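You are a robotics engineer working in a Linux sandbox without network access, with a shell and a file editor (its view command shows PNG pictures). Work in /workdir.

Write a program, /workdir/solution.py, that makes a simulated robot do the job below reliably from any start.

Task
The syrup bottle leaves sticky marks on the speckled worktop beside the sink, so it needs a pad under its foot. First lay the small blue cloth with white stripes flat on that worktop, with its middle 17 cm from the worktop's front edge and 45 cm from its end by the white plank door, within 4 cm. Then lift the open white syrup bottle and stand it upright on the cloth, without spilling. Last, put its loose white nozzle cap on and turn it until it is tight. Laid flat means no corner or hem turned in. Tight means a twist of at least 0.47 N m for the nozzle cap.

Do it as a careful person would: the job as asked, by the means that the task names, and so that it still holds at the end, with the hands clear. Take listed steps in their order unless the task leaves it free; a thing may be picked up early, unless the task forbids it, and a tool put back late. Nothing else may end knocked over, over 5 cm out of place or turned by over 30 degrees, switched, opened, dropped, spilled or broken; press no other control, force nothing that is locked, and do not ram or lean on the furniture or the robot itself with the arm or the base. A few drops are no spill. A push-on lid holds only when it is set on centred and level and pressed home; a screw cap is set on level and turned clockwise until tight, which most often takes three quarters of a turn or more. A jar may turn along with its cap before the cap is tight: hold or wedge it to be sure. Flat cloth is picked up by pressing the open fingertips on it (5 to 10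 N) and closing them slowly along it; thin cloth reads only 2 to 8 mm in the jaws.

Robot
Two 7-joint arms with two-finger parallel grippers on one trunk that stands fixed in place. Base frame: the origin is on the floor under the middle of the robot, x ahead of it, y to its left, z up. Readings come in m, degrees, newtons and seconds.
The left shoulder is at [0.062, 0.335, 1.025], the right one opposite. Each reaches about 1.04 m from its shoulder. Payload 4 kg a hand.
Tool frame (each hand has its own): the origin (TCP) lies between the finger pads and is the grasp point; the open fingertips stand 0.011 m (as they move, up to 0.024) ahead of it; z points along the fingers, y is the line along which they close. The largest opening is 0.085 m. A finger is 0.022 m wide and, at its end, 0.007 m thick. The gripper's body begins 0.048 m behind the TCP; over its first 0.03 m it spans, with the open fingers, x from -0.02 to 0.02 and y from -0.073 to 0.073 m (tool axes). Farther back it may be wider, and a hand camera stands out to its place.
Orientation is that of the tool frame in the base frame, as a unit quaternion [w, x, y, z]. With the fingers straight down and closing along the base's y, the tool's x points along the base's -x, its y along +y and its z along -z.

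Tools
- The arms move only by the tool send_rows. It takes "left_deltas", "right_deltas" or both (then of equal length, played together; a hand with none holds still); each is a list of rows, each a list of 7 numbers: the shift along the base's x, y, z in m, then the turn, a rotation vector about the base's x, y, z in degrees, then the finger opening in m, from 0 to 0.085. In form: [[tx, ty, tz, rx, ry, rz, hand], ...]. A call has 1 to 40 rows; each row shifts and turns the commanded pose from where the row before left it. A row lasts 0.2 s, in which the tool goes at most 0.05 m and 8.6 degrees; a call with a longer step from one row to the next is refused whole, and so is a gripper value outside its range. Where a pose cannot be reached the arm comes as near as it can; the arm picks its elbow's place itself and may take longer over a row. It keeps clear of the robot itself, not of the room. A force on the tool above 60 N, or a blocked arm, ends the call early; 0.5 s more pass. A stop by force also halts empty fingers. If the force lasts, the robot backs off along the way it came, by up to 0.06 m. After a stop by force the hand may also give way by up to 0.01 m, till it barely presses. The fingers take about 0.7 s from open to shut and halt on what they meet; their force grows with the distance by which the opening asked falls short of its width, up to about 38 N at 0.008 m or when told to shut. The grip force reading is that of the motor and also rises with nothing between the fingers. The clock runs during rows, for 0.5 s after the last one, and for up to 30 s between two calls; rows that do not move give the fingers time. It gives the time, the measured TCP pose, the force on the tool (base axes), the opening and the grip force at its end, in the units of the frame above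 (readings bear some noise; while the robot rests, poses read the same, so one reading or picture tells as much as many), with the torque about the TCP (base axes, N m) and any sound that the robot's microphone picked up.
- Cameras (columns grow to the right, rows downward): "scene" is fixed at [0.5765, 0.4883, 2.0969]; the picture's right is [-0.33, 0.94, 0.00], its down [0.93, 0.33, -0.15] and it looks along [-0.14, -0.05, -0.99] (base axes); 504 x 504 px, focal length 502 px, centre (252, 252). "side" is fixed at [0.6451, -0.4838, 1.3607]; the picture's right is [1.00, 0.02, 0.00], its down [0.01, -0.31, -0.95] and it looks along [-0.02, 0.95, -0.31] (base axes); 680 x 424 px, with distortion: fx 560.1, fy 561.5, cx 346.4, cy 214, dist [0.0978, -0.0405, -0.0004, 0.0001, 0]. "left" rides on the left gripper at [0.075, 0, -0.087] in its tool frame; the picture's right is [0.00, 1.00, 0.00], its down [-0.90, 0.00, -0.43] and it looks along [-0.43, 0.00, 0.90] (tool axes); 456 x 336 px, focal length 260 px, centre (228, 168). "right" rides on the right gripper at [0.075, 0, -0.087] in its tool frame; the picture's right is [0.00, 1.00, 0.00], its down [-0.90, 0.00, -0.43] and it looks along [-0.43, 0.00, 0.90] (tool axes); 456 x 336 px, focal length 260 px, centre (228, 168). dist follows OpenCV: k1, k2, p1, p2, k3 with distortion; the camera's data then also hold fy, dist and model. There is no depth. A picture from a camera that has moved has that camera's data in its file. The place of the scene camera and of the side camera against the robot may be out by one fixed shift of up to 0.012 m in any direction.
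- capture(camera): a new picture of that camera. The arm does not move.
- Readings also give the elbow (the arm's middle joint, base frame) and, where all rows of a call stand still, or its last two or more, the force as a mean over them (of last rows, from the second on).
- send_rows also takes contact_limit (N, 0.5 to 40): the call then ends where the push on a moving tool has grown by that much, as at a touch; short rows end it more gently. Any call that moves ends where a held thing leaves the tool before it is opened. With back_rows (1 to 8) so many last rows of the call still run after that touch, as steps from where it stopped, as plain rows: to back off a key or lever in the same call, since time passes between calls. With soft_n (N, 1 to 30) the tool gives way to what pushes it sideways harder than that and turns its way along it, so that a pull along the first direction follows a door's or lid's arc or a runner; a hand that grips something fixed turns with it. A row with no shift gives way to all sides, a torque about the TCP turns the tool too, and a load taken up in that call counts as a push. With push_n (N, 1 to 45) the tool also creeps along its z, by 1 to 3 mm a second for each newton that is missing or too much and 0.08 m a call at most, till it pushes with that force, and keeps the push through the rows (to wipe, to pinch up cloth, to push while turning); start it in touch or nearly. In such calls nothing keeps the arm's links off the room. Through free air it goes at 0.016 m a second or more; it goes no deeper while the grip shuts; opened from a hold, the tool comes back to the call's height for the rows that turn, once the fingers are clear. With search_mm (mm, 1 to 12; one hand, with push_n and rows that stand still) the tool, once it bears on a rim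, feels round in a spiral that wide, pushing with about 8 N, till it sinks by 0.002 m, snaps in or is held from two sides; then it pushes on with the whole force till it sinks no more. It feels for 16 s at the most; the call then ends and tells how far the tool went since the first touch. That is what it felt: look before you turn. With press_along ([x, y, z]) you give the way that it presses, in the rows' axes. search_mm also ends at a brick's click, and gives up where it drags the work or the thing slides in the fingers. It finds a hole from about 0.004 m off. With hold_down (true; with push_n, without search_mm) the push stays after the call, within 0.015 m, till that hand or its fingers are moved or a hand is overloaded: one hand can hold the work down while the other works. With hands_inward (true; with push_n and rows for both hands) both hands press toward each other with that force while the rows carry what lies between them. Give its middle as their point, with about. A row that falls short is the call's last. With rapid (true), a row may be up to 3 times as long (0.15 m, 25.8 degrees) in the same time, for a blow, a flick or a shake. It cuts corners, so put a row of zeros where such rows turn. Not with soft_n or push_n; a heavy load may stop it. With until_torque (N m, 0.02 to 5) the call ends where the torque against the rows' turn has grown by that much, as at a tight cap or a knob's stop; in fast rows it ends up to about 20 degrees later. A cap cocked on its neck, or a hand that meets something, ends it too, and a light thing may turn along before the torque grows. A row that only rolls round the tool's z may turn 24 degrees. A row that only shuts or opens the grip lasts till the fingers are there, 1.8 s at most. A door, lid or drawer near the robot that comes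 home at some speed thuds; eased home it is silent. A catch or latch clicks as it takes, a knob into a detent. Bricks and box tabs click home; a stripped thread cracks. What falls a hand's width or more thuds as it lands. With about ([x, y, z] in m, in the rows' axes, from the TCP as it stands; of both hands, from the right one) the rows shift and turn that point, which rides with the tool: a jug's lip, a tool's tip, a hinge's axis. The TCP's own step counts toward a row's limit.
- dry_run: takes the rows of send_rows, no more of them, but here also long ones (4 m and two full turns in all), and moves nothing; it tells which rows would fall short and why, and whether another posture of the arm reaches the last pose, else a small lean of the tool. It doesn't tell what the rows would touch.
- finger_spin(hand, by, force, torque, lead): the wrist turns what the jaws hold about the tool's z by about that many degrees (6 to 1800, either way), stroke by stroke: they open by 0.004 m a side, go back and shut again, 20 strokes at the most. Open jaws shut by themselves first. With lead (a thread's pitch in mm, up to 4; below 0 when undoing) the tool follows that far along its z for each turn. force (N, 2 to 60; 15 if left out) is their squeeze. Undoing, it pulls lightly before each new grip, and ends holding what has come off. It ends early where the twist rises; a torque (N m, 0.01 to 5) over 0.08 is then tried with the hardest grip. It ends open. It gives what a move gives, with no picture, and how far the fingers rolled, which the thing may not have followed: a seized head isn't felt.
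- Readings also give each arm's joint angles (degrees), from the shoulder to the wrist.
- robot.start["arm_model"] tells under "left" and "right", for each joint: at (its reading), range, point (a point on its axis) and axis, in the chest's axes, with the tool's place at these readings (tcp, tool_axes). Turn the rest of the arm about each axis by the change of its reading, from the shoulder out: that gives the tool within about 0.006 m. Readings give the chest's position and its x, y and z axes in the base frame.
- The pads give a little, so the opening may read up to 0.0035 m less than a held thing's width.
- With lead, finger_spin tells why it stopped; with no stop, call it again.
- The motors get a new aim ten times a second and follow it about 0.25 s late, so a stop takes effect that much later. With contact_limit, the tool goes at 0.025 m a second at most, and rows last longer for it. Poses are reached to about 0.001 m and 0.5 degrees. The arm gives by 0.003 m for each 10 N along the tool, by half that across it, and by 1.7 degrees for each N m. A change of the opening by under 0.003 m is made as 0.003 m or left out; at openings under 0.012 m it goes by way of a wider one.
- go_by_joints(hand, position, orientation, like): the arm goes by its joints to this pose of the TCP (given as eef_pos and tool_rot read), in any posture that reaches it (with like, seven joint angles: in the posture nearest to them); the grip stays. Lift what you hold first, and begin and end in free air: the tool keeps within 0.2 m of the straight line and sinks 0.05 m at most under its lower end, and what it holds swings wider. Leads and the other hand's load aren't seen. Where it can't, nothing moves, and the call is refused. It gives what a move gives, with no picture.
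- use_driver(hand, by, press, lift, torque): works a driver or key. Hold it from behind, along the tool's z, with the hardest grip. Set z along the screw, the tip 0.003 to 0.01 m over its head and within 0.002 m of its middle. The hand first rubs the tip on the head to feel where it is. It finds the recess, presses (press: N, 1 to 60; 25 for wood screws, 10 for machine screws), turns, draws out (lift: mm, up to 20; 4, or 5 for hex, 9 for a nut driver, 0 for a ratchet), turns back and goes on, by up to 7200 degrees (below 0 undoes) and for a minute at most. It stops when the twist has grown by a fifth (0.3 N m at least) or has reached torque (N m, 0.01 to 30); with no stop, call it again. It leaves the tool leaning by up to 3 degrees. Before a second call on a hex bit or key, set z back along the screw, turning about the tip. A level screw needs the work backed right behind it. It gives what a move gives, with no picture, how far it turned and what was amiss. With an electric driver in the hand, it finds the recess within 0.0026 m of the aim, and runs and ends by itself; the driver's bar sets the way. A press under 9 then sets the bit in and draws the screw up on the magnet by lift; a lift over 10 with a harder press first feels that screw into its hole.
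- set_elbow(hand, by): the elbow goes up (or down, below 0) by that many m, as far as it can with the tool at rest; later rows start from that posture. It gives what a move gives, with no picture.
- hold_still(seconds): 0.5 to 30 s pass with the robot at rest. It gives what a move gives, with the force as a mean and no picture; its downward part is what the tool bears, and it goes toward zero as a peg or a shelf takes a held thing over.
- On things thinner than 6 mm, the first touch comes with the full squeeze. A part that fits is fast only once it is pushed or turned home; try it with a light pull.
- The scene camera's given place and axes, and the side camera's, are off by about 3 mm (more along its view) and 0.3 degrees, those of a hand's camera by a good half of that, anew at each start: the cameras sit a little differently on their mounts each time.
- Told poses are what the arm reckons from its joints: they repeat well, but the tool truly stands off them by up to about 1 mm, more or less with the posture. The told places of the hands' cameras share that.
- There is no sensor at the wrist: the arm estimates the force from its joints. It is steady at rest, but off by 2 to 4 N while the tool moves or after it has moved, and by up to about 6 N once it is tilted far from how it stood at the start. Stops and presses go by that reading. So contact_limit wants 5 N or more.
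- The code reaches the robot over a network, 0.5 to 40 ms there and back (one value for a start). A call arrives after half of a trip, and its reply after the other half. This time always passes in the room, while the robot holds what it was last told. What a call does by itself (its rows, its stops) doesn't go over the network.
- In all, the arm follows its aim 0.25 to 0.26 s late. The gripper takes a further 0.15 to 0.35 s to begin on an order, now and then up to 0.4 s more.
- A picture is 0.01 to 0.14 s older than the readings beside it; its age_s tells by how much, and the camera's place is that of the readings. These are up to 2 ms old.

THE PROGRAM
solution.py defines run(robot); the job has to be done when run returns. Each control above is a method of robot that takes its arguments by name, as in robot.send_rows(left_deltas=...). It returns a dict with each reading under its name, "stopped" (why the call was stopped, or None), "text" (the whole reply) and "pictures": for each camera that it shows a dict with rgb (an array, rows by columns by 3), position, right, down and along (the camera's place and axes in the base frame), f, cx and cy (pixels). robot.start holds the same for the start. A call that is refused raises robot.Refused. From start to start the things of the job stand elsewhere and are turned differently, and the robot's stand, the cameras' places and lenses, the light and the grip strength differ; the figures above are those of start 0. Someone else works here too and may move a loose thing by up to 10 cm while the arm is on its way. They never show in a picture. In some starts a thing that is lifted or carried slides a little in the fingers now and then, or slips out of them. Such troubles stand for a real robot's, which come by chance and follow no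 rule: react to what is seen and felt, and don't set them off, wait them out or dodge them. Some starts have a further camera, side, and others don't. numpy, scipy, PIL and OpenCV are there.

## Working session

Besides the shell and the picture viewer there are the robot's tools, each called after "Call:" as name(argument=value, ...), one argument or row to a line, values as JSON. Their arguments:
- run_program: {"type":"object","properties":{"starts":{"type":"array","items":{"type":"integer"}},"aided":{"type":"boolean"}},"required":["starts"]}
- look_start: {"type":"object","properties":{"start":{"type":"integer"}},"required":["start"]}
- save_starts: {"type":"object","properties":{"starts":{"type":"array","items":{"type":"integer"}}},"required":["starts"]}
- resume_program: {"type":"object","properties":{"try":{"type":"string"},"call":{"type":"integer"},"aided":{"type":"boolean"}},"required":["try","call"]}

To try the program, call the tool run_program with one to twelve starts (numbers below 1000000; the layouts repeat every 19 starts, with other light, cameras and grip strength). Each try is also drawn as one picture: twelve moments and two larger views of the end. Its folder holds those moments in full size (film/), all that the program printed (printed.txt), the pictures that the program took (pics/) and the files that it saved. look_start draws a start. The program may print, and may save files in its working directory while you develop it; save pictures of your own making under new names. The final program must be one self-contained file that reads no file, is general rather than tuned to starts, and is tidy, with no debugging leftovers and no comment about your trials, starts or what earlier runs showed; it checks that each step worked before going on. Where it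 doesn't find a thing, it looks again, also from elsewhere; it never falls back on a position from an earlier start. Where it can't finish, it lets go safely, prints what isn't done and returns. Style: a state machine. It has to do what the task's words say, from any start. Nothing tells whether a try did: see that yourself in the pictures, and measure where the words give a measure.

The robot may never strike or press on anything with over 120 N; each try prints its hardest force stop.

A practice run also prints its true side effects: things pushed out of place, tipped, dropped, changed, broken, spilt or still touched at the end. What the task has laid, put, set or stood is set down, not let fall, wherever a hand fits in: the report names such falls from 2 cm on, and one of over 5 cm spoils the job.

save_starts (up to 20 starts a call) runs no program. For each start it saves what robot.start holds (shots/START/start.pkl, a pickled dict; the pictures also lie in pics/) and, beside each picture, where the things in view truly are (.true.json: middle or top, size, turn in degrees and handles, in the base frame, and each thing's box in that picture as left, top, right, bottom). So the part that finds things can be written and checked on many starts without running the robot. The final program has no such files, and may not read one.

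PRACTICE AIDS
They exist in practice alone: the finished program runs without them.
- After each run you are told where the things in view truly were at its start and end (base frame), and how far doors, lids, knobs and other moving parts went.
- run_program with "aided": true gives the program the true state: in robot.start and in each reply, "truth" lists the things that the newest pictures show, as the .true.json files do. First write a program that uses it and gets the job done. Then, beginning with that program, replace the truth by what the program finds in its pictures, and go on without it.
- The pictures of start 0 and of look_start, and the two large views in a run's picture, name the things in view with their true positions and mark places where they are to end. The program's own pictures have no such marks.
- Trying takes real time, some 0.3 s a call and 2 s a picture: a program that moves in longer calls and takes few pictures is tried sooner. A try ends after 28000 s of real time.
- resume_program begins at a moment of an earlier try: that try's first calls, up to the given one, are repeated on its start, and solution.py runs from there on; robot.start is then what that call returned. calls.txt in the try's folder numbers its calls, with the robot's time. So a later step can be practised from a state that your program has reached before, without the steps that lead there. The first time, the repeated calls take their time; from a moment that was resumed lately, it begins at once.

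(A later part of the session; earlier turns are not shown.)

View /tmp/m.png

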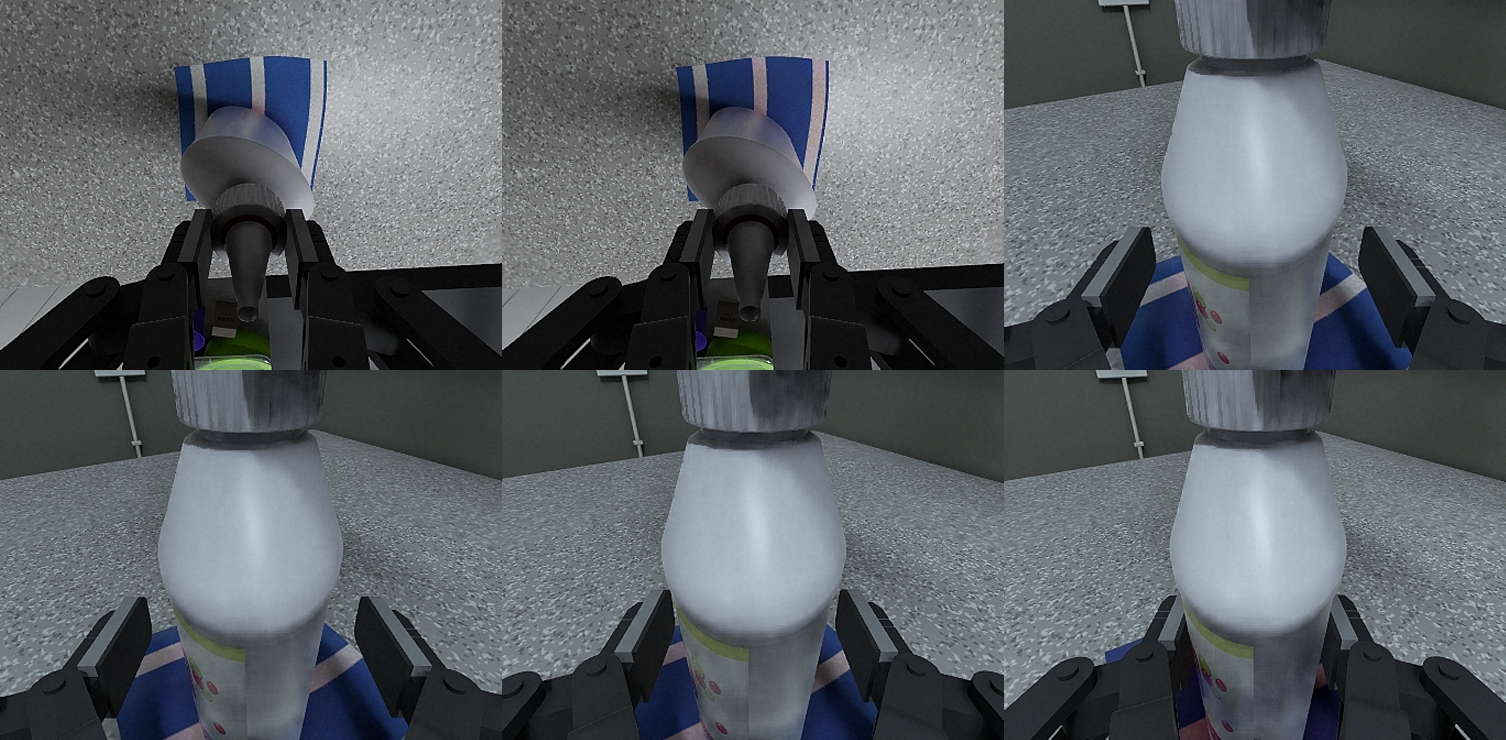

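```bash
cd /workdir/dev && wc -l p*.py && cat p1_head.py p2_vision.py
```

```text
   89 p1_head.py
  339 p2_vision.py
  197 p3_arm.py
  258 p4_plan.py
  516 p5_job.py
 1399 total
"""Lay the cloth, stand the syrup bottle on it and screw the nozzle cap on.

The left hand finds the things with its own camera and moves them; the right
hand holds the bottle while the cap is turned. Lengths are in m, angles in
degrees, places in the base frame.
"""
from collections import Counter, namedtuple
from enum import Enum, auto

import cv2
import numpy as np
from scipy.spatial.transform import Rotation

# The job.
PAD_FROM_FRONT = 0.17
PAD_FROM_END = 0.45
PAD_TOLERANCE = 0.04
TIGHT_TWIST = 0.47

# The things.
USUAL_WORKTOP_HEIGHT = 0.9
WORKTOP_DEPTH = 0.6
WORKTOP_LENGTH = 0.72
CLOTH_SIDE = 0.125
CLOTH_THICKNESS = 0.001
BOTTLE_HEIGHT = 0.146
BOTTLE_HALF_AXES = np.array([0.0425, 0.0265])
SHOULDER_HEIGHT = 0.103
NECK_RADIUS = 0.0135
NECK_LENGTH = 0.0155
CAP_RADIUS = 0.017
CAP_WIDTH = 2 * CAP_RADIUS
CAP_HEIGHT = 0.06
SKIRT_HEIGHT = 0.02
ARC_RADIUS = 0.011
SEATING_DEPTH = 0.013
THREAD_PITCH_MM = 4
# A toppled cap rests on its skirt's edge and its nozzle's tip.
TOPPLED_SKIRT_HEIGHT = 0.0195

# The gripper.
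WIDE_OPEN = 0.085
AJAR = 0.06
SHUT = 0.0
FINGER_WIDTH = 0.022
CLEARANCE = 0.01


def unit(heading):
    return np.array([np.cos(np.radians(heading)), np.sin(np.radians(heading))])


def heading_of(vector):
    return float(np.degrees(np.arctan2(vector[1], vector[0])))


def turned(points, angle):
    c, s = unit(angle)
    return np.asarray(points) @ np.array([[c, s], [-s, c]])


def wrapped(angle, period):
    return (angle + period / 2) % period - period / 2


def distance(a, b):
    return float(np.linalg.norm(np.subtract(a, b)))


def at(xy, z):
    return np.array([xy[0], xy[1], z])


def attitude(heading, tilt=0.0, roll=0.0):
    """Tool axes with the fingers tilted from straight down towards heading, the camera on the outer side."""
    return Rotation.from_euler("ZYX", [heading, -tilt, 180 + roll], degrees=True).as_matrix()


def finger_reach(opening):
    """How far the fingertips stand ahead of the TCP at this opening."""
    return float(np.interp(opening, [0.0, 0.03, 0.04, 0.06, 0.085], [0.0245, 0.0237, 0.023, 0.019, 0.011]))


def fingertips_at(xy, z, heading, tilt, opening):
    """Where the TCP stands when the fingertips are over xy with their lowest edge at the height z."""
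    tips = at(xy, z + FINGER_WIDTH / 2 * abs(np.sin(np.radians(tilt))))
    return tips - finger_reach(opening) * attitude(heading, tilt)[:, 2]


# ---------------------------------------------------------------- vision

Cloth = namedtuple("Cloth", "middle yaw whole flat")
Bottle = namedtuple("Bottle", "middle yaw capped", defaults=[False])
# The middle of the skirt and, for a toppled cap, the heading from its nozzle to its skirt.
Cap = namedtuple("Cap", "middle lying", defaults=[None])

CIRCLE = unit(np.arange(0, 360, 5)).T


def blurred(image, sigma):
    return cv2.GaussianBlur(image.astype(np.float32), (0, 0), sigma)


def ramp(values, low, high):
    return np.clip((values - low) / (high - low), 0, 1).astype(np.float32)


def mean_under(kernel, plan):
    return cv2.filter2D(plan.astype(np.float32), -1, kernel / kernel.sum(), borderType=cv2.BORDER_CONSTANT)


class Grid:
    """A square raster on a level plane; rows run along x, columns along y."""

    def __init__(self, middle, half_side, cell):
        self.cell = cell
        self.half = int(round(half_side / cell))
        self.middle = np.array(middle[:2], float)
        steps = np.arange(-self.half, self.half + 1) * cell
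        self.xy = self.middle + np.stack(np.meshgrid(steps, steps, indexing="ij"), -1)

    def place(self, row, column):
        return self.middle + (np.array([row, column], float).T - self.half) * self.cell

    def ring_mean(self, plan, inner, outer):
        """The mean of plan over a ring about each cell."""
        steps = np.arange(-int(outer / self.cell) - 2, int(outer / self.cell) + 3) * self.cell
        radius = np.hypot(*np.meshgrid(steps, steps))
        kernel = ramp(radius - outer, self.cell / 2, -self.cell / 2)
        if inner > 0:
            kernel *= ramp(radius - inner, -self.cell / 2, self.cell / 2)
        return mean_under(kernel, plan)

    def peak(self, score, within=np.inf):
        """The place and height of the highest score within a distance of the middle."""
        score = np.where(np.linalg.norm(self.xy - self.middle, axis=-1) < within, score, -np.inf)
        row, column = np.unravel_index(np.argmax(score), score.shape)
        return self.place(row, column), float(score[row, column])

    def peaks(self, score, least, apart, count=4):
        """The places of the highest scores, the best first."""
        score, found = score.copy(), []
        while len(found) < count and score.max() > least:
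            found.append(self.peak(score)[0])
            score[np.linalg.norm(self.xy - found[-1], axis=-1) < apart] = -np.inf
        return found


class View:
    """A hand camera's picture, its colours taken relative to the grey of the worktop."""

    def __init__(self, picture, tool_position, tool_axes, opening, mount_error):
        self.origin = np.array(picture["position"], float) + tool_axes @ mount_error
        self.axes = np.array([picture["right"], picture["down"], picture["along"]], float)
        self.focal, self.centre = picture["f"], np.array([picture["cx"], picture["cy"]]) - 0.5
        rgb = np.asarray(picture["rgb"], np.float32)
        self.clear = self._beside_fingers(rgb.shape[:2], tool_position, tool_axes, opening)
        self.unhidden = np.ones_like(self.clear)

        green = rgb[..., 1]
        lit = (self.clear > 0) & (green > 0.5 * np.percentile(green, 75))
        self.light = green / np.median(green[lit])
        colour = np.log(blurred(rgb, 1.0) + 8)
        red, blue = colour[..., 0] - colour[..., 1], colour[..., 2] - colour[..., 1]
        red, blue = red - np.median(red[lit]), blue - np.median(blue[lit])
        self.red = ramp(red, 0.05, 0.45)
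        self.blue = np.minimum(blue, -red) * ramp(blurred(self.light, 1.0), 0.1, 0.2) * self.clear
        # The white plastic is a shade more violet than the worktop, its sheen and the steel sink.
        self.plastic = (ramp(blue + red, 0.015, 0.04) * ramp(blue - red, -0.04, -0.005) * ramp(red, -0.05, -0.02)
                        * ramp(blurred(self.light, 1.0), 0.15, 0.3) * self.clear)

    def _beside_fingers(self, shape, tool_position, tool_axes, opening):
        clear = np.ones(shape, np.float32)
        inner, tip = opening / 2, finger_reach(opening)
        pad = [(x, inner + y, tip + z) for x in (-0.013, 0.013) for y in (-0.002, 0.012) for z in (0.002, -0.04)]
        link = [(x, y, z) for x in (-0.021, 0.021)
                for y, z in ((inner - 0.003, tip - 0.03), (inner + 0.022, tip - 0.03), (0.075, -0.05), (0.02, -0.06))]
        for side in (-1, 1):
            for part in (pad, link):
                pixels = self.project(tool_position + np.array(part) * [1, side, 1] @ tool_axes.T)
                cv2.fillConvexPoly(clear, cv2.convexHull(pixels.astype(np.int32)), 0.0)
        return clear

    def hide(self, bottle, floor):
        """Leave the bottle out of the search for other things."""
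        if bottle is not None:
            oval = bottle.middle + turned(CIRCLE * (BOTTLE_HALF_AXES + 0.002), bottle.yaw)
            neck = bottle.middle + CIRCLE * (CAP_RADIUS + 0.002)
            levels = ((oval, 0.0), (oval, SHOULDER_HEIGHT), (neck, BOTTLE_HEIGHT))
            pixels = self.project(np.array([at(xy, floor + z) for outline, z in levels for xy in outline]))
            cv2.fillConvexPoly(self.unhidden, cv2.convexHull(np.clip(pixels, -5000, 5000).astype(np.int32)), 0.0)
        self.plastic *= self.unhidden
        return self

    def project(self, points):
        local = (points - self.origin) @ self.axes.T
        return (self.centre + self.focal * local[..., :2] / np.maximum(local[..., 2:], 1e-3)).astype(np.float32)

    def sample(self, image, xy, z):
        """The picture's values at an array of places on the level plane z; 0 outside the picture."""
        points = np.concatenate([xy, np.full(xy.shape[:-1] + (1,), z)], -1)
        return cv2.remap(image, self.project(points), None, cv2.INTER_LINEAR)


class Worktop:
    """The worktop, by its height and the corner where its front edge meets its end by the door."""

    def __init__(self, corner, inward, height):
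        self.corner, self.height = corner, height
        self.axes = np.array([unit(inward), unit(inward - 90)])

    def place(self, from_front, from_end):
        return self.corner + np.array([from_front, from_end]) @ self.axes

    def holds(self, xy):
        local = (xy - self.corner) @ self.axes.T
        return np.all((local > 0) & (local < [WORKTOP_DEPTH, WORKTOP_LENGTH]), axis=-1)

    def gap_to_walls(self, points):
        """The least distance from the points to the walls behind the worktop and at its end."""
        from_front, from_end = self.axes @ (points[:, :2] - self.corner).T
        return min(WORKTOP_DEPTH - from_front.max(), from_end.min())

    def grid(self, cell):
        return Grid(self.place(WORKTOP_DEPTH / 2, WORKTOP_LENGTH / 2), 0.42, cell)


def find_height(first, second):
    """The height at which the speckle agrees in two views from the same attitude, or None."""
    grid = Grid((first.origin + second.origin) / 2 + 0.2 * first.axes[2], 0.15, 0.002)
    speckles = [np.clip(blurred(view.light, 0.8) - blurred(view.light, 2.5), -0.05, 0.05)
                * cv2.erode(view.clear, np.ones((9, 9))) for view in (first, second)]

    def agreement(z):
        a, b = first.sample(speckles[0], grid.xy, z), second.sample(speckles[1], grid.xy, z)
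        return (a * b).sum() / (np.sqrt((a * a).sum() * (b * b).sum()) + 1e-9)

    height = max(USUAL_WORKTOP_HEIGHT + np.arange(-0.1, 0.1, 0.001), key=agreement)
    return float(height) if agreement(height) > 0.3 else None


def find_worktop(views, height):
    """Fit the front edge and the end as two square lines between bright worktop and the dark beyond."""
    grid = Grid(np.mean([view.origin for view in views], axis=0), 0.55, 0.003)
    points = []
    for view in views:
        light = blurred(np.log(np.maximum(view.sample(view.light, grid.xy, height), 0) + 0.15), 1.0)
        clear = cv2.erode(view.sample(view.clear, grid.xy, height), np.ones((9, 9))) > 0.99
        slope = np.stack(np.gradient(light), -1)
        steep = clear & (np.linalg.norm(slope, axis=-1) > 0.04)
        points.append(np.hstack([grid.xy[steep], slope[steep]]))
    points = np.vstack(points)

    def best_line(inward):
        """The outermost long step up in brightness along inward: its offset and strength."""
        bins = np.arange(-1.5, 1.5, 0.002)
        steps = np.histogram(points[:, :2] @ unit(inward), bins, weights=points[:, 2:] @ unit(inward))[0]
        steps = np.convolve(steps, [1, 2, 3, 2, 1], "same") / 3 * grid.cell
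        return bins[np.argmax(steps)] + 0.001, steps.max()

    inward = max(np.arange(-20, 20.1, 0.25), key=lambda a: best_line(a)[1] + best_line(a - 90)[1])
    (front, front_strength), (end, end_strength) = best_line(inward), best_line(inward - 90)
    if min(front_strength, end_strength) < 0.06:
        return None
    return Worktop(front * unit(inward) + end * unit(inward - 90), inward, height)


def find_cloth(view, worktop):
    """The blue patch on the worktop, or None."""
    grid = worktop.grid(0.0015)
    blue = view.sample(view.blue, grid.xy, worktop.height) * worktop.holds(grid.xy)
    count, labels = cv2.connectedComponents(cv2.dilate((blue > 0.15).astype(np.uint8), np.ones((27, 27), np.uint8)))
    areas = np.bincount(labels[blue > 0.15], minlength=count) * grid.cell ** 2
    if areas.max() < 0.1 * CLOTH_SIDE ** 2:
        return None
    # The thin hem beyond the outer stripe shows only faintly.
    faint = (blue > 0.035) & (blue > 0.4 * cv2.dilate(blue, np.ones((5, 5))))
    hull = cv2.convexHull(grid.xy[faint & (labels == areas.argmax())].astype(np.float32))
    box = cv2.minAreaRect(hull)
    middle, corners = np.array(box[0]), cv2.boxPoints(box).astype(float)
    around = middle + (hull.reshape(1, -1, 2) - middle) * 1.1
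    whole = view.sample(view.clear, around, worktop.height).min() > 0.99
    in_sight = view.sample(view.unhidden, (middle + 0.85 * (corners - middle))[None], worktop.height)[0] > 0.5
    corner_gaps = np.array([-cv2.pointPolygonTest(hull, tuple(corner), True) for corner in corners])
    flat = min(box[1]) > 0.82 * CLOTH_SIDE and np.all(corner_gaps[in_sight] < 0.027)
    return Cloth(middle, box[2], bool(whole), bool(flat))


def shows_cloth(view, cloth, floor):
    """Whether the blue in a close view lies just where the cloth is thought to be."""
    grid = Grid(cloth.middle, 0.12, 0.003)
    blue = view.sample(view.blue, grid.xy, floor) > 0.15
    beyond_hem = np.abs(turned(grid.xy - cloth.middle, -cloth.yaw)).max(axis=-1) - CLOTH_SIDE / 2
    inside = (beyond_hem < -0.005) & (view.sample(view.clear, grid.xy, floor) > 0.99)
    return blue[inside].sum() > 0.5 * inside.sum() and blue[beyond_hem > 0.015].sum() < 0.05 * inside.sum()


def shows_cap(view, cap, floor):
    """Whether a close view shows plastic where the cap's skirt is thought to be."""
    return view.sample(view.plastic, Grid(cap.middle, 0.015, 0.001).xy, floor + SKIRT_HEIGHT).mean() > 0.18


def shows_mouth(view, bottle, floor):
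    """Whether a close view shows the bottle's mouth where it is thought to be."""
    mouth = fit_mouth(view, bottle.middle, floor + BOTTLE_HEIGHT, 0.02)
    return mouth is not None and distance(mouth, bottle.middle) < 0.008


def spot(views, worktop, likeness, height, apart):
    """The places on the worktop where the views agree best on a thing, the best first."""
    grid = worktop.grid(0.003)
    total = weight = 0.0
    for view in views:
        seen = grid.ring_mean(view.sample(view.clear, grid.xy, worktop.height + height), 0, 0.02) ** 2
        total, weight = total + seen * likeness(view, grid, worktop.height), weight + seen
    return grid.peaks(total / np.maximum(weight, 0.7) * worktop.holds(grid.xy), 0.2, apart)


def bottle_likeness(view, grid, floor):
    """High where a patch of plastic as large as the shoulder shows, the more so about a dark mouth."""
    shoulder = grid.ring_mean(view.sample(view.plastic, grid.xy, floor + SHOULDER_HEIGHT), 0.012, 0.03)
    light = view.sample(view.light + 1 - view.clear, grid.xy, floor + BOTTLE_HEIGHT)
    mouth = ramp(grid.ring_mean(light, 0.014, 0.022) - grid.ring_mean(light, 0, 0.01), 0, 0.6)
    return shoulder * (1 + mouth) / 2


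def cap_likeness(view, grid, floor):
    """High where a lone patch of plastic as large as the cap shows."""
    plastic = view.sample(view.plastic, grid.xy, floor + SKIRT_HEIGHT)
    return grid.ring_mean(plastic, 0, CAP_RADIUS) - 2 * grid.ring_mean(plastic, 0.026, 0.045)


def fit_mouth(view, near, top, within):
    """The middle of the bottle's dark mouth seen from above, or None."""
    grid = Grid(near, within + 0.03, 0.001)
    light = view.sample(view.light + 1 - view.clear, grid.xy, top)
    inside, around = grid.ring_mean(light, 0, 0.011), grid.ring_mean(light, 0.0125, 0.02)
    plastic = grid.ring_mean(view.sample(view.plastic, grid.xy, top), 0.014, 0.02)
    middle, strength = grid.peak((around - inside) / (around + 0.1) * plastic, within)
    if strength < 0.2:
        return None
    grid = Grid(middle, 0.02, 0.0002)
    light = np.sqrt(view.sample(view.light, grid.xy, top))
    rim = grid.ring_mean(light, NECK_RADIUS - 0.001, NECK_RADIUS + 0.0003)
    return grid.peak(rim - grid.ring_mean(light, NECK_RADIUS - 0.0028, NECK_RADIUS - 0.0015), 0.005)[0]


def fit_arc(view, near, top, within, least):
    """The middle of the cap's top seen from above, by the dark red arc on the white plastic, or None."""
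    grid = Grid(near, within + 0.03, 0.0005)
    inner, outer = ARC_RADIUS - 0.0008, ARC_RADIUS + 0.0008

    def arc(grid):
        light = np.log(np.maximum(view.sample(view.light + 1 - view.clear, grid.xy, top), 0) + 0.1)
        dark_red = view.sample(view.red, grid.xy, top) - light
        beside = np.maximum(grid.ring_mean(dark_red, outer + 0.001, outer + 0.003),
                            grid.ring_mean(dark_red, inner - 0.003, inner - 0.001))
        return grid.ring_mean(dark_red, inner, outer) - beside

    plastic = view.sample(view.plastic, grid.xy, top)
    white = np.minimum(grid.ring_mean(plastic, 0, 0.008), grid.ring_mean(plastic, 0.0135, CAP_RADIUS - 0.0005))
    middle, strength = grid.peak(white * arc(grid), within)
    if strength < least:
        return None
    grid = Grid(middle, 0.02, 0.0002)
    return grid.peak(arc(grid), 0.003)[0]


def fit_oval(view, middle, floor, capped):
    """The upright bottle about this middle, by its oval shoulder, or None."""
    if middle is None:
        return None
    yaws = np.arange(-90, 90, 1.0)

    def on_oval(image, growth):
        ovals = np.array([turned(CIRCLE * (BOTTLE_HALF_AXES + growth), yaw) for yaw in yaws])
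        return view.sample(image, middle + ovals, floor + SHOULDER_HEIGHT)

    seen = on_oval(view.clear, 0.004)
    plastic = np.mean([on_oval(view.plastic, -gap) - on_oval(view.plastic, gap) for gap in (0.002, 0.004)], axis=0)
    edge = np.minimum(np.abs(on_oval(view.light, -0.001) - on_oval(view.light, 0.001)), 0.25)
    fit = ((plastic + 2 * edge) * seen).mean(axis=1)
    return Bottle(middle, float(yaws[fit.argmax()]), capped) if fit.max() > 0.3 else None


def fit_open_bottle(view, near, floor, within):
    return fit_oval(view, fit_mouth(view, near, floor + BOTTLE_HEIGHT, within), floor, False)


def fit_capped_bottle(view, near, floor, within):
    top = floor + BOTTLE_HEIGHT - SEATING_DEPTH + SKIRT_HEIGHT
    return fit_oval(view, fit_arc(view, near, top, within, 0.18), floor, True)


def fit_standing_cap(view, near, floor, within):
    """The upright cap seen from above, as a lone white disc with at least a trace of the arc, or None."""
    grid = Grid(near, within + 0.05, 0.001)
    rough, strength = grid.peak(cap_likeness(view, grid, floor), within)
    middle = fit_arc(view, rough, floor + SKIRT_HEIGHT, 0.005, 0.02) if strength > 0.45 else None
    return None if middle is None else Cap(middle)


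def fit_toppled_cap(view, near, floor, within):
    """The cap on its side seen from above, by the outline of its skirt and nozzle, or None."""
    grid = Grid(near, within + 0.06, 0.001)
    plastic = view.sample(view.plastic, grid.xy, floor + CAP_RADIUS)
    offsets = Grid((0, 0), 0.056, grid.cell).xy

    def fit(heading):
        along, across = np.moveaxis(turned(offsets, -heading), -1, 0)
        skirt = ramp(np.maximum(np.abs(along + 0.002) - 0.011, np.abs(across) - CAP_RADIUS), 0.0005, -0.0005)
        cone = np.abs(across) - np.interp(along, [-0.047, -0.013], [0.003, 0.0095])
        nozzle = ramp(np.maximum(np.abs(along + 0.03) - 0.017, cone), 0.0005, -0.0005)
        whole = np.maximum(skirt, nozzle)
        border = cv2.dilate(whole, cv2.getStructuringElement(cv2.MORPH_ELLIPSE, (13, 13))) - whole
        inside = np.sqrt(np.maximum(mean_under(skirt, plastic) * mean_under(nozzle, plastic), 0))
        middle, strength = grid.peak(inside - mean_under(border, plastic), within)
        return strength, heading, middle

    rough = max(map(fit, range(0, 360, 20)))[1]
    strength, heading, middle = max(map(fit, range(rough - 12, rough + 13, 3)))
    return Cap(middle, float(heading)) if strength > 0.6 else None


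def fit_cap(view, near, floor, within):
    return fit_toppled_cap(view, near, floor, within) or fit_standing_cap(view, near, floor, within)
```

```bash
cd /workdir/dev && cat p3_arm.py p4_plan.py
```

```text
# ---------------------------------------------------------------- arms

class Setback(Exception):
    """A step did not work out; the job goes on from a fresh look."""


class GiveUp(Exception):
    """The job cannot be finished."""


class Rig:
    """The robot and its newest readings."""

    def __init__(self, robot):
        self.robot = robot
        self.reading = robot.start

    def call(self, control, **arguments):
        try:
            self.reading = getattr(self.robot, control)(**arguments)
        except self.robot.Refused as refusal:
            raise Setback(f"{control} was refused: {refusal}")
        return self.reading


class Arm:
    """One arm with its gripper and camera."""

    ROWS_A_CALL = 40
    TOUCH = 5.0

    def __init__(self, rig, side):
        self.rig, self.side = rig, side
        self.asked_opening = WIDE_OPEN
        self.mount_error = np.zeros(3)
        self.safe_height = self.position[2]
        start = rig.reading
        model = start["arm_model"][side]
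        shoulder, elbow, wrist = (np.array(model["point"][joint]) for joint in (1, 3, 5))
        self.shoulder = np.array(start["chest position"]) + shoulder @ np.array(start["chest axes"])
        self.span = distance(shoulder, elbow) + distance(elbow, wrist)
        self.hand_length = distance(wrist, model["tcp"])
        self.camera = self.axes.T @ (np.array(start["pictures"][side]["position"]) - self.position)

    def _read(self, name):
        return self.rig.reading[f"{self.side}_{name}"]

    @property
    def position(self):
        return np.array(self._read("eef_pos"))

    @property
    def axes(self):
        return Rotation.from_quat(np.roll(self._read("tool_rot"), -1)).as_matrix()

    @property
    def angles(self):
        """Heading, tilt and roll."""
        heading, pitch, roll = Rotation.from_matrix(self.axes).as_euler("ZYX", degrees=True)
        return np.array([self.in_range(heading), -pitch, wrapped(roll - 180, 360)])

    @property
    def opening(self):
        return self._read("gripper_width")

    @property
    def twist(self):
        """The torque on the tool about the upright."""
        return self._read("ft_torque")[2]

    @staticmethod
    def in_range(heading):
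        """The same heading, counted so that no turn leads through the place where the wrist runs out of turn."""
        return wrapped(heading - 10, 360) + 10

    def grips(self, width):
        return self.asked_opening == SHUT and abs(self.opening - width) < 0.003

    def outward(self, xy):
        """The heading from the shoulder to a place."""
        return heading_of(xy[:2] - self.shoulder[:2])

    def reaches(self, position, heading, tilt):
        wrist = position - self.hand_length * attitude(heading, tilt)[:, 2]
        return 0.38 * self.span < distance(wrist, self.shoulder) < 0.955 * self.span

    def tilt_to_reach(self, position, heading, tilt):
        """The tilt nearest to the given one with which the hand reaches a pose."""
        tilts = (tilt + more for more in (0, 10, -10, 20, -20, 30, -30, 40))
        return next((t for t in tilts if self.reaches(position, heading, t)), tilt)

    def look(self):
        picture = self.rig.robot.capture(camera=self.side)["pictures"][self.side]
        return View(picture, self.position, self.axes, self.opening, self.mount_error)

    def send(self, rows, **options):
        """Play the rows; returns why they were stopped, or None."""
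        for first in range(0, len(rows), self.ROWS_A_CALL):
            part = np.array(rows[first:first + self.ROWS_A_CALL], float).tolist()
            stopped = self.rig.call("send_rows", **{f"{self.side}_deltas": part}, **options)["stopped"]
            if stopped:
                return stopped
        return None

    def _rows_to(self, position, heading, tilt, step, gently):
        start, axes = self.angles, self.axes
        turn = np.zeros(3) if heading is None else np.array([self.in_range(heading), tilt, 0.0]) - start
        shift = position - self.position
        count = max(np.linalg.norm(shift) / step, np.linalg.norm(turn) / (4.0 if gently else 6.0))
        shares = np.linspace(0, 1, int(count * (1.5 if gently else 1.0)) + 2)
        if gently:
            shares = shares ** 2 * (3 - 2 * shares)
        rows = []
        for before, share in zip(shares, shares[1:]):
            new_axes = attitude(*(start + share * turn))
            rotation = Rotation.from_matrix(new_axes @ axes.T).as_rotvec(degrees=True)
            rows.append([*(shift * (share - before)), *rotation, self.asked_opening])
            axes = new_axes
        return rows

    def move(self, position, heading=None, tilt=0.0, opening=None, step=0.04, gently=False, **options):
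        """Go straight to a pose through free air; without a heading the attitude stays."""
        if opening is not None:
            self.asked_opening = opening
        stopped = self.send(self._rows_to(position, heading, tilt, step, gently), **options)
        if stopped or distance(self.position, position) > 0.008:
            raise Setback(f"the {self.side} hand did not get through: {stopped or 'out of reach'}")

    def move_by_joints(self, position, axes, posture):
        orientation = np.roll(Rotation.from_matrix(axes).as_quat(), 1).tolist()
        reply = self.rig.call("go_by_joints", hand=self.side, position=position.tolist(), orientation=orientation,
                              like=posture)
        if distance(self.position, position) > 0.02:
            raise Setback(f"the {self.side} hand did not get through: {reply['stopped']}")

    def settle(self, position, heading):
        """Take out what is left of the error at a pose that matters."""
        if distance(self.position, position) > 0.0004:
            self.move(position, heading)

    def rise(self, z=None, step=0.02):
        """Go straight up to the height z, or to the height that is clear of all things."""
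        position = at(self.position, z or self.safe_height)
        if self.position[2] < position[2] - 0.002:
            heading, tilt, _ = self.angles
            self.move(position, heading, self.tilt_to_reach(position, heading, tilt), step=step)

    def travel(self, position, heading, tilt=0.0, opening=None):
        """Go to a pose by a way that passes over all things."""
        if distance(self.position[:2], position[:2]) > 0.015:
            self.rise()
            if position[2] < self.safe_height - 0.002:
                above = at(position, self.safe_height)
                self.move(above, heading, self.tilt_to_reach(above, heading, tilt), opening)
        self.move(position, heading, tilt, opening)

    def feel_down(self, expected, beyond):
        """Sink slowly till something is met, at most so far beyond the expected height; tells whether it was.

        The force reading wavers, so a touch above the expected height counts only once it repeats.
        """
        for _ in range(6):
            start = self.position[2]
            rows = self._rows_to(at(self.position, expected - beyond), None, 0.0, 0.004, False)
            if not self.send(rows, contact_limit=self.TOUCH):
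                return False
            if self.position[2] < expected + 0.0015 or start - self.position[2] < 0.001:
                break
        return True

    def stay(self, rows=3, **options):
        return self.send([[0, 0, 0, 0, 0, 0, self.asked_opening]] * rows, **options)

    def set_opening(self, opening):
        self.asked_opening = opening
        self.stay(1)

    def close_on(self, width):
        """Shut on a thing of this width, slowly for the last of the way; tells whether it is held."""
        gaps = [gap for gap in (0.016, 0.012, 0.008, 0.004, 0.0) if width + gap < self.opening + 0.002]
        self.send([[0, 0, 0, 0, 0, 0, width + gap] for gap in gaps])
        self.set_opening(SHUT)
        return self.grips(width)

    def spin(self, degrees, **options):
        """Turn what the fingers hold, stroke by stroke; returns how far they rolled."""
        reply = self.rig.call("finger_spin", hand=self.side, by=float(degrees), **options)
        self.asked_opening = SHUT if self._read("grasp_force") > 5 else self.opening
        return abs(reply["fingers rolled"])

    def let_go(self):
        """Open a little, go up clear of all things and open fully."""
        self.set_opening(AJAR)
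        self.rise()
        self.set_opening(WIDE_OPEN)


# ---------------------------------------------------------------- room to move

Slide = namedtuple("Slide", "touch shift heading tilt")


def box_points(x_range, y_range):
    xs, ys = (np.linspace(low, high, int((high - low) / 0.012) + 2) for low, high in (x_range, y_range))
    return np.stack(np.meshgrid(xs, ys), -1).reshape(-1, 2)


def hand_points(position, heading, tilt):
    """Points all over the half open gripper, its camera and the wrist."""
    tip, wide = finger_reach(AJAR), AJAR / 2
    boxes = [((-0.011, 0.011), (-wide - 0.01, wide + 0.01), (tip, -0.015)),
             ((-0.02, 0.02), (-wide - 0.03, wide + 0.03), (-0.02, -0.05, -0.08)),
             ((-0.038, 0.038), (-0.038, 0.038), (-0.085, -0.12, -0.16, -0.2, -0.24, -0.28)),
             ((0.03, 0.095), (-0.02, 0.02), (-0.068, -0.105)),
             ((-0.065, -0.03), (-0.018, 0.018), (-0.11, -0.15))]
    points = [(x, y, z) for x_range, y_range, levels in boxes for x, y in box_points(x_range, y_range) for z in levels]
    return position + np.array(points) @ attitude(heading, tilt).T


def cloth_points(cloth):
    half = CLOTH_SIDE / 2 + 0.002
    return cloth.middle + turned(box_points((-half, half), (-half, half)), cloth.yaw)


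def swept(points, shift):
    """The ground that the points pass over in a level shift."""
    shares = np.linspace(0, 1, int(np.linalg.norm(shift) / 0.01) + 2)
    return np.vstack([np.atleast_2d(points)[:, :2] + share * shift for share in shares])


def gap_to_place(points, place):
    return float(np.min(np.linalg.norm(points[:, :2] - place, axis=1), initial=np.inf))


def gap_to_bottle(points, bottle):
    """The least level distance from the points to the bottle's oval."""
    local = turned(np.atleast_2d(points)[:, :2] - bottle.middle, -bottle.yaw) + 1e-9
    radius = np.linalg.norm(local, axis=1)
    return float(np.min(radius - radius / np.linalg.norm(local / BOTTLE_HALF_AXES, axis=1), initial=np.inf))


# ---------------------------------------------------------------- the scene

class Scene:
    """What is known of the worktop and the things on it, found with one hand's camera."""

    # Poses of that hand (position, heading, tilt) from which its camera overlooks the worktop.
    LOOKOUTS = (((0.42, 0.60, 1.26), 90, 28), ((0.45, 0.42, 1.26), 0, 35), ((0.36, 0.30, 1.26), 0, 35))
    OTHER_LOOKOUTS = (((0.36, 0.56, 1.26), 0, 35), ((0.55, 0.55, 1.24), 40, 40), ((0.52, 0.33, 1.24), -10, 35))
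    # The arm's joint angles at the first of them; from there all its work lies well inside the joints' ranges.
    LOOKOUT_POSTURE = [-15, 11, 5, 61, 25, 96, -64]
    SEARCH_RADIUS = 0.11

    def __init__(self, arm):
        self.arm = arm
        self.overview = []
        self.worktop = self.cloth = self.bottle = self.cap = None
        self.cap_may_be_on = False

    @property
    def floor(self):
        return self.worktop.height

    @property
    def goal(self):
        return self.worktop.place(PAD_FROM_FRONT, PAD_FROM_END)

    def cloth_is_in_place(self):
        return distance(self.cloth.middle, self.goal) < 0.55 * PAD_TOLERANCE

    def bottle_is_on_cloth(self):
        return distance(self.bottle.middle, self.cloth.middle) < 0.018

    def set_worktop(self, worktop):
        self.worktop = worktop
        self.arm.safe_height = self.floor + BOTTLE_HEIGHT + 0.07

    def expect_cap_on(self):
        self.cap_may_be_on = True
        self.arm.safe_height = self.floor + BOTTLE_HEIGHT + CAP_HEIGHT + 0.03

    # ---- looking

    def views_from(self, lookouts):
        self.arm.rise()
        views = []
        for position, heading, tilt in lookouts:
            self.arm.move(np.array(position), heading, tilt)
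            views.append(self.arm.look())
        return views

    def pose_to_look_down(self, xy, height, heading=None):
        """The pose that has the camera straight above a place, the hand tilted as far as its reach asks."""
        heading = self.arm.outward(xy) if heading is None else heading
        for tilt in (12, 20, 30, 40, 50, 60):
            position = at(xy, self.floor + height) - attitude(heading, tilt) @ self.arm.camera
            if self.arm.reaches(position, heading, tilt):
                break
        return position, heading, tilt

    def look_down(self, xy, height, heading=None):
        self.arm.travel(*self.pose_to_look_down(xy, height, heading))
        return self.arm.look()

    def measure_worktop(self):
        position, heading, tilt = self.LOOKOUTS[0]
        self.arm.move_by_joints(np.array(position), attitude(heading, tilt), self.LOOKOUT_POSTURE)
        self.overview = self.views_from(self.LOOKOUTS)
        height = find_height(*self.overview[1:])
        worktop = height and find_worktop(self.overview, height)
        if not worktop:
            self.overview += self.views_from(self.OTHER_LOOKOUTS)
            height = height or find_height(self.overview[1], self.overview[3])
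            worktop = height and find_worktop(self.overview, height)
        if not worktop:
            raise GiveUp("the worktop's edges are not to be seen")
        self.set_worktop(worktop)

    def guesses(self, thing, spot_in):
        """Places to look for a thing: where it was seen last, then what ever wider looks suggest."""
        yield from spot_in(self.overview) if thing is None else [thing.middle]
        for lookouts in (self.LOOKOUTS, self.OTHER_LOOKOUTS):
            yield from spot_in(self.views_from(lookouts))

    def spot_cloth(self, views):
        found = [cloth for cloth in (find_cloth(view, self.worktop) for view in views) if cloth]
        return [cloth.middle for cloth in sorted(found, key=lambda cloth: not cloth.whole)[:1]]

    def spot_bottle(self, views):
        return spot(views, self.worktop, bottle_likeness, SHOULDER_HEIGHT, 0.07)

    def spot_cap(self, views):
        views = [view.hide(self.bottle, self.floor) for view in views]
        beside_bottle = [self.bottle.middle + 0.07 * unit(self.bottle.yaw + side) for side in (90, -90)]
        return spot(views, self.worktop, cap_likeness, SKIRT_HEIGHT, 0.04) + beside_bottle

    def locate_cloth(self):
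        for guess in self.guesses(self.cloth, self.spot_cloth):
            whole = None
            for height in (0.34, 0.37, 0.32, 0.4):
                cloth = find_cloth(self.look_down(guess, height).hide(self.bottle, self.floor), self.worktop)
                if cloth is None:
                    break
                if cloth.whole and distance(cloth.middle, guess) < 0.04:
                    whole = cloth
                    if cloth.flat:
                        break
                guess = cloth.middle
            if whole:
                self.cloth = whole
                return
        raise GiveUp("the cloth is not to be seen")

    def locate_bottle(self, heading=None):
        capped = self.cap_may_be_on and not self.arm.grips(CAP_WIDTH)
        for guess in self.guesses(self.bottle, self.spot_bottle):
            for _ in range(4):
                view = self.look_down(guess, BOTTLE_HEIGHT + (0.2 if capped else 0.17), heading)
                search = (view, guess, self.floor, self.SEARCH_RADIUS)
                bottle = (capped and fit_capped_bottle(*search)) or fit_open_bottle(*search)
                if bottle is None:
                    break
                if distance(bottle.middle, guess) < 0.008:
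                    self.bottle = bottle
                    return
                guess = bottle.middle
        raise GiveUp("the bottle is not to be seen standing")

    def locate_cap(self):
        for guess in self.guesses(self.cap, self.spot_cap):
            for _ in range(3):
                view = self.look_down(guess, 0.31).hide(self.bottle, self.floor)
                cap = fit_cap(view, guess, self.floor, self.SEARCH_RADIUS)
                if cap is None:
                    break
                if distance(cap.middle, guess) < 0.015:
                    self.cap = cap
                    return
                guess = cap.middle
        raise GiveUp("the cap is not to be seen")

    def true_camera(self):
        """Find how far the camera sits off its given place, by the bottle's mouth seen from two sides."""
        self.arm.mount_error = np.zeros(3)
        seen = []
        for turn in (80, -80):
            self.locate_bottle(self.arm.outward(self.bottle.middle) + turn)
            seen.append((self.bottle.middle, self.arm.axes[:2, :2]))
        (first, first_axes), (second, second_axes) = seen
        error = np.linalg.solve(first_axes - second_axes, second - first)
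        if np.linalg.norm(error) > 0.008:
            raise Setback("the bottle has moved between two looks")
        self.arm.mount_error = at(error, 0.0)
        self.bottle = self.bottle._replace(middle=second + second_axes @ error)

    # ---- room

    def low_parts(self, position, heading, tilt):
        """The parts of the hand that could meet the bottle."""
        hand = hand_points(position, heading, tilt)
        return hand[hand[:, 2] < self.floor + BOTTLE_HEIGHT + CLEARANCE]

    def has_room(self, position, heading, tilt):
        """Whether the hand reaches a pose and is clear of the bottle and the walls there."""
        return (self.arm.reaches(position, heading, tilt)
                and gap_to_bottle(self.low_parts(position, heading, tilt), self.bottle) > CLEARANCE
                and self.worktop.gap_to_walls(hand_points(position, heading, tilt)) > CLEARANCE)

    def places_near(self, xy):
        """Places on the front part of the worktop, the nearest first."""
        local = box_points((0.09, 0.38), (0.14, WORKTOP_LENGTH - 0.07))
        return sorted((self.worktop.place(*point) for point in local), key=lambda place: distance(place, xy))

    def cap_is_in_the_way(self, cap, margin=0.0):
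        """Whether a cap there hinders standing the bottle on the cloth, or being taken afterwards."""
        way = swept(self.bottle.middle, self.goal - self.bottle.middle)
        return gap_to_place(way, cap) < 0.07 + margin or distance(cap, self.goal) < 0.12 + margin

    def places_for_cap(self):
        cloth_way = swept(cloth_points(self.cloth), self.goal - self.cloth.middle)
        return (place for place in self.places_near(self.cap.middle)
                if gap_to_place(cloth_way, place) > 0.06 and distance(place, self.bottle.middle) > 0.15
                and not self.cap_is_in_the_way(place, 0.03))

    def places_for_bottle(self):
        start, cap = self.bottle.middle, self.cap.middle
        cloth_way = swept(cloth_points(self.cloth), self.goal - self.cloth.middle)
        return (place for place in self.places_near(start)
                if gap_to_place(cloth_way, place) > 0.08 and distance(place, cap) > 0.18
                and distance(place, start) > 0.04
                and gap_to_place(swept(start, place - start), cap) > min(distance(start, cap) - 0.002, 0.1))

    def slides(self):
        """Ways to draw the cloth to the goal by its leading half that keep clear of the bottle, the plainest first."""
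        offsets = [np.zeros(2)] + [radius * unit(angle) for radius in (0.007, 0.014) for angle in range(0, 360, 45)]
        for offset in offsets:
            shift = self.goal + offset - self.cloth.middle
            if gap_to_bottle(swept(cloth_points(self.cloth), shift), self.bottle) < CLEARANCE:
                continue
            touch = self.cloth.middle + 0.033 * unit(heading_of(shift))
            outward = self.arm.outward(touch)
            square = outward + wrapped(heading_of(shift) - outward, 180)
            for heading in (square, square - 25, square + 25):
                tilt = self.arm.tilt_to_reach(at(touch, self.floor + 0.1), heading, 0)
                pose = (fingertips_at(touch, self.floor, heading, tilt, AJAR), heading, tilt)
                if self.has_room(*pose) and gap_to_bottle(swept(self.low_parts(*pose), shift), self.bottle) > CLEARANCE:
                    yield Slide(touch, shift, heading, tilt)


def first(options, what):
    for option in options:
        return option
    raise GiveUp(f"there is no {what}")
```

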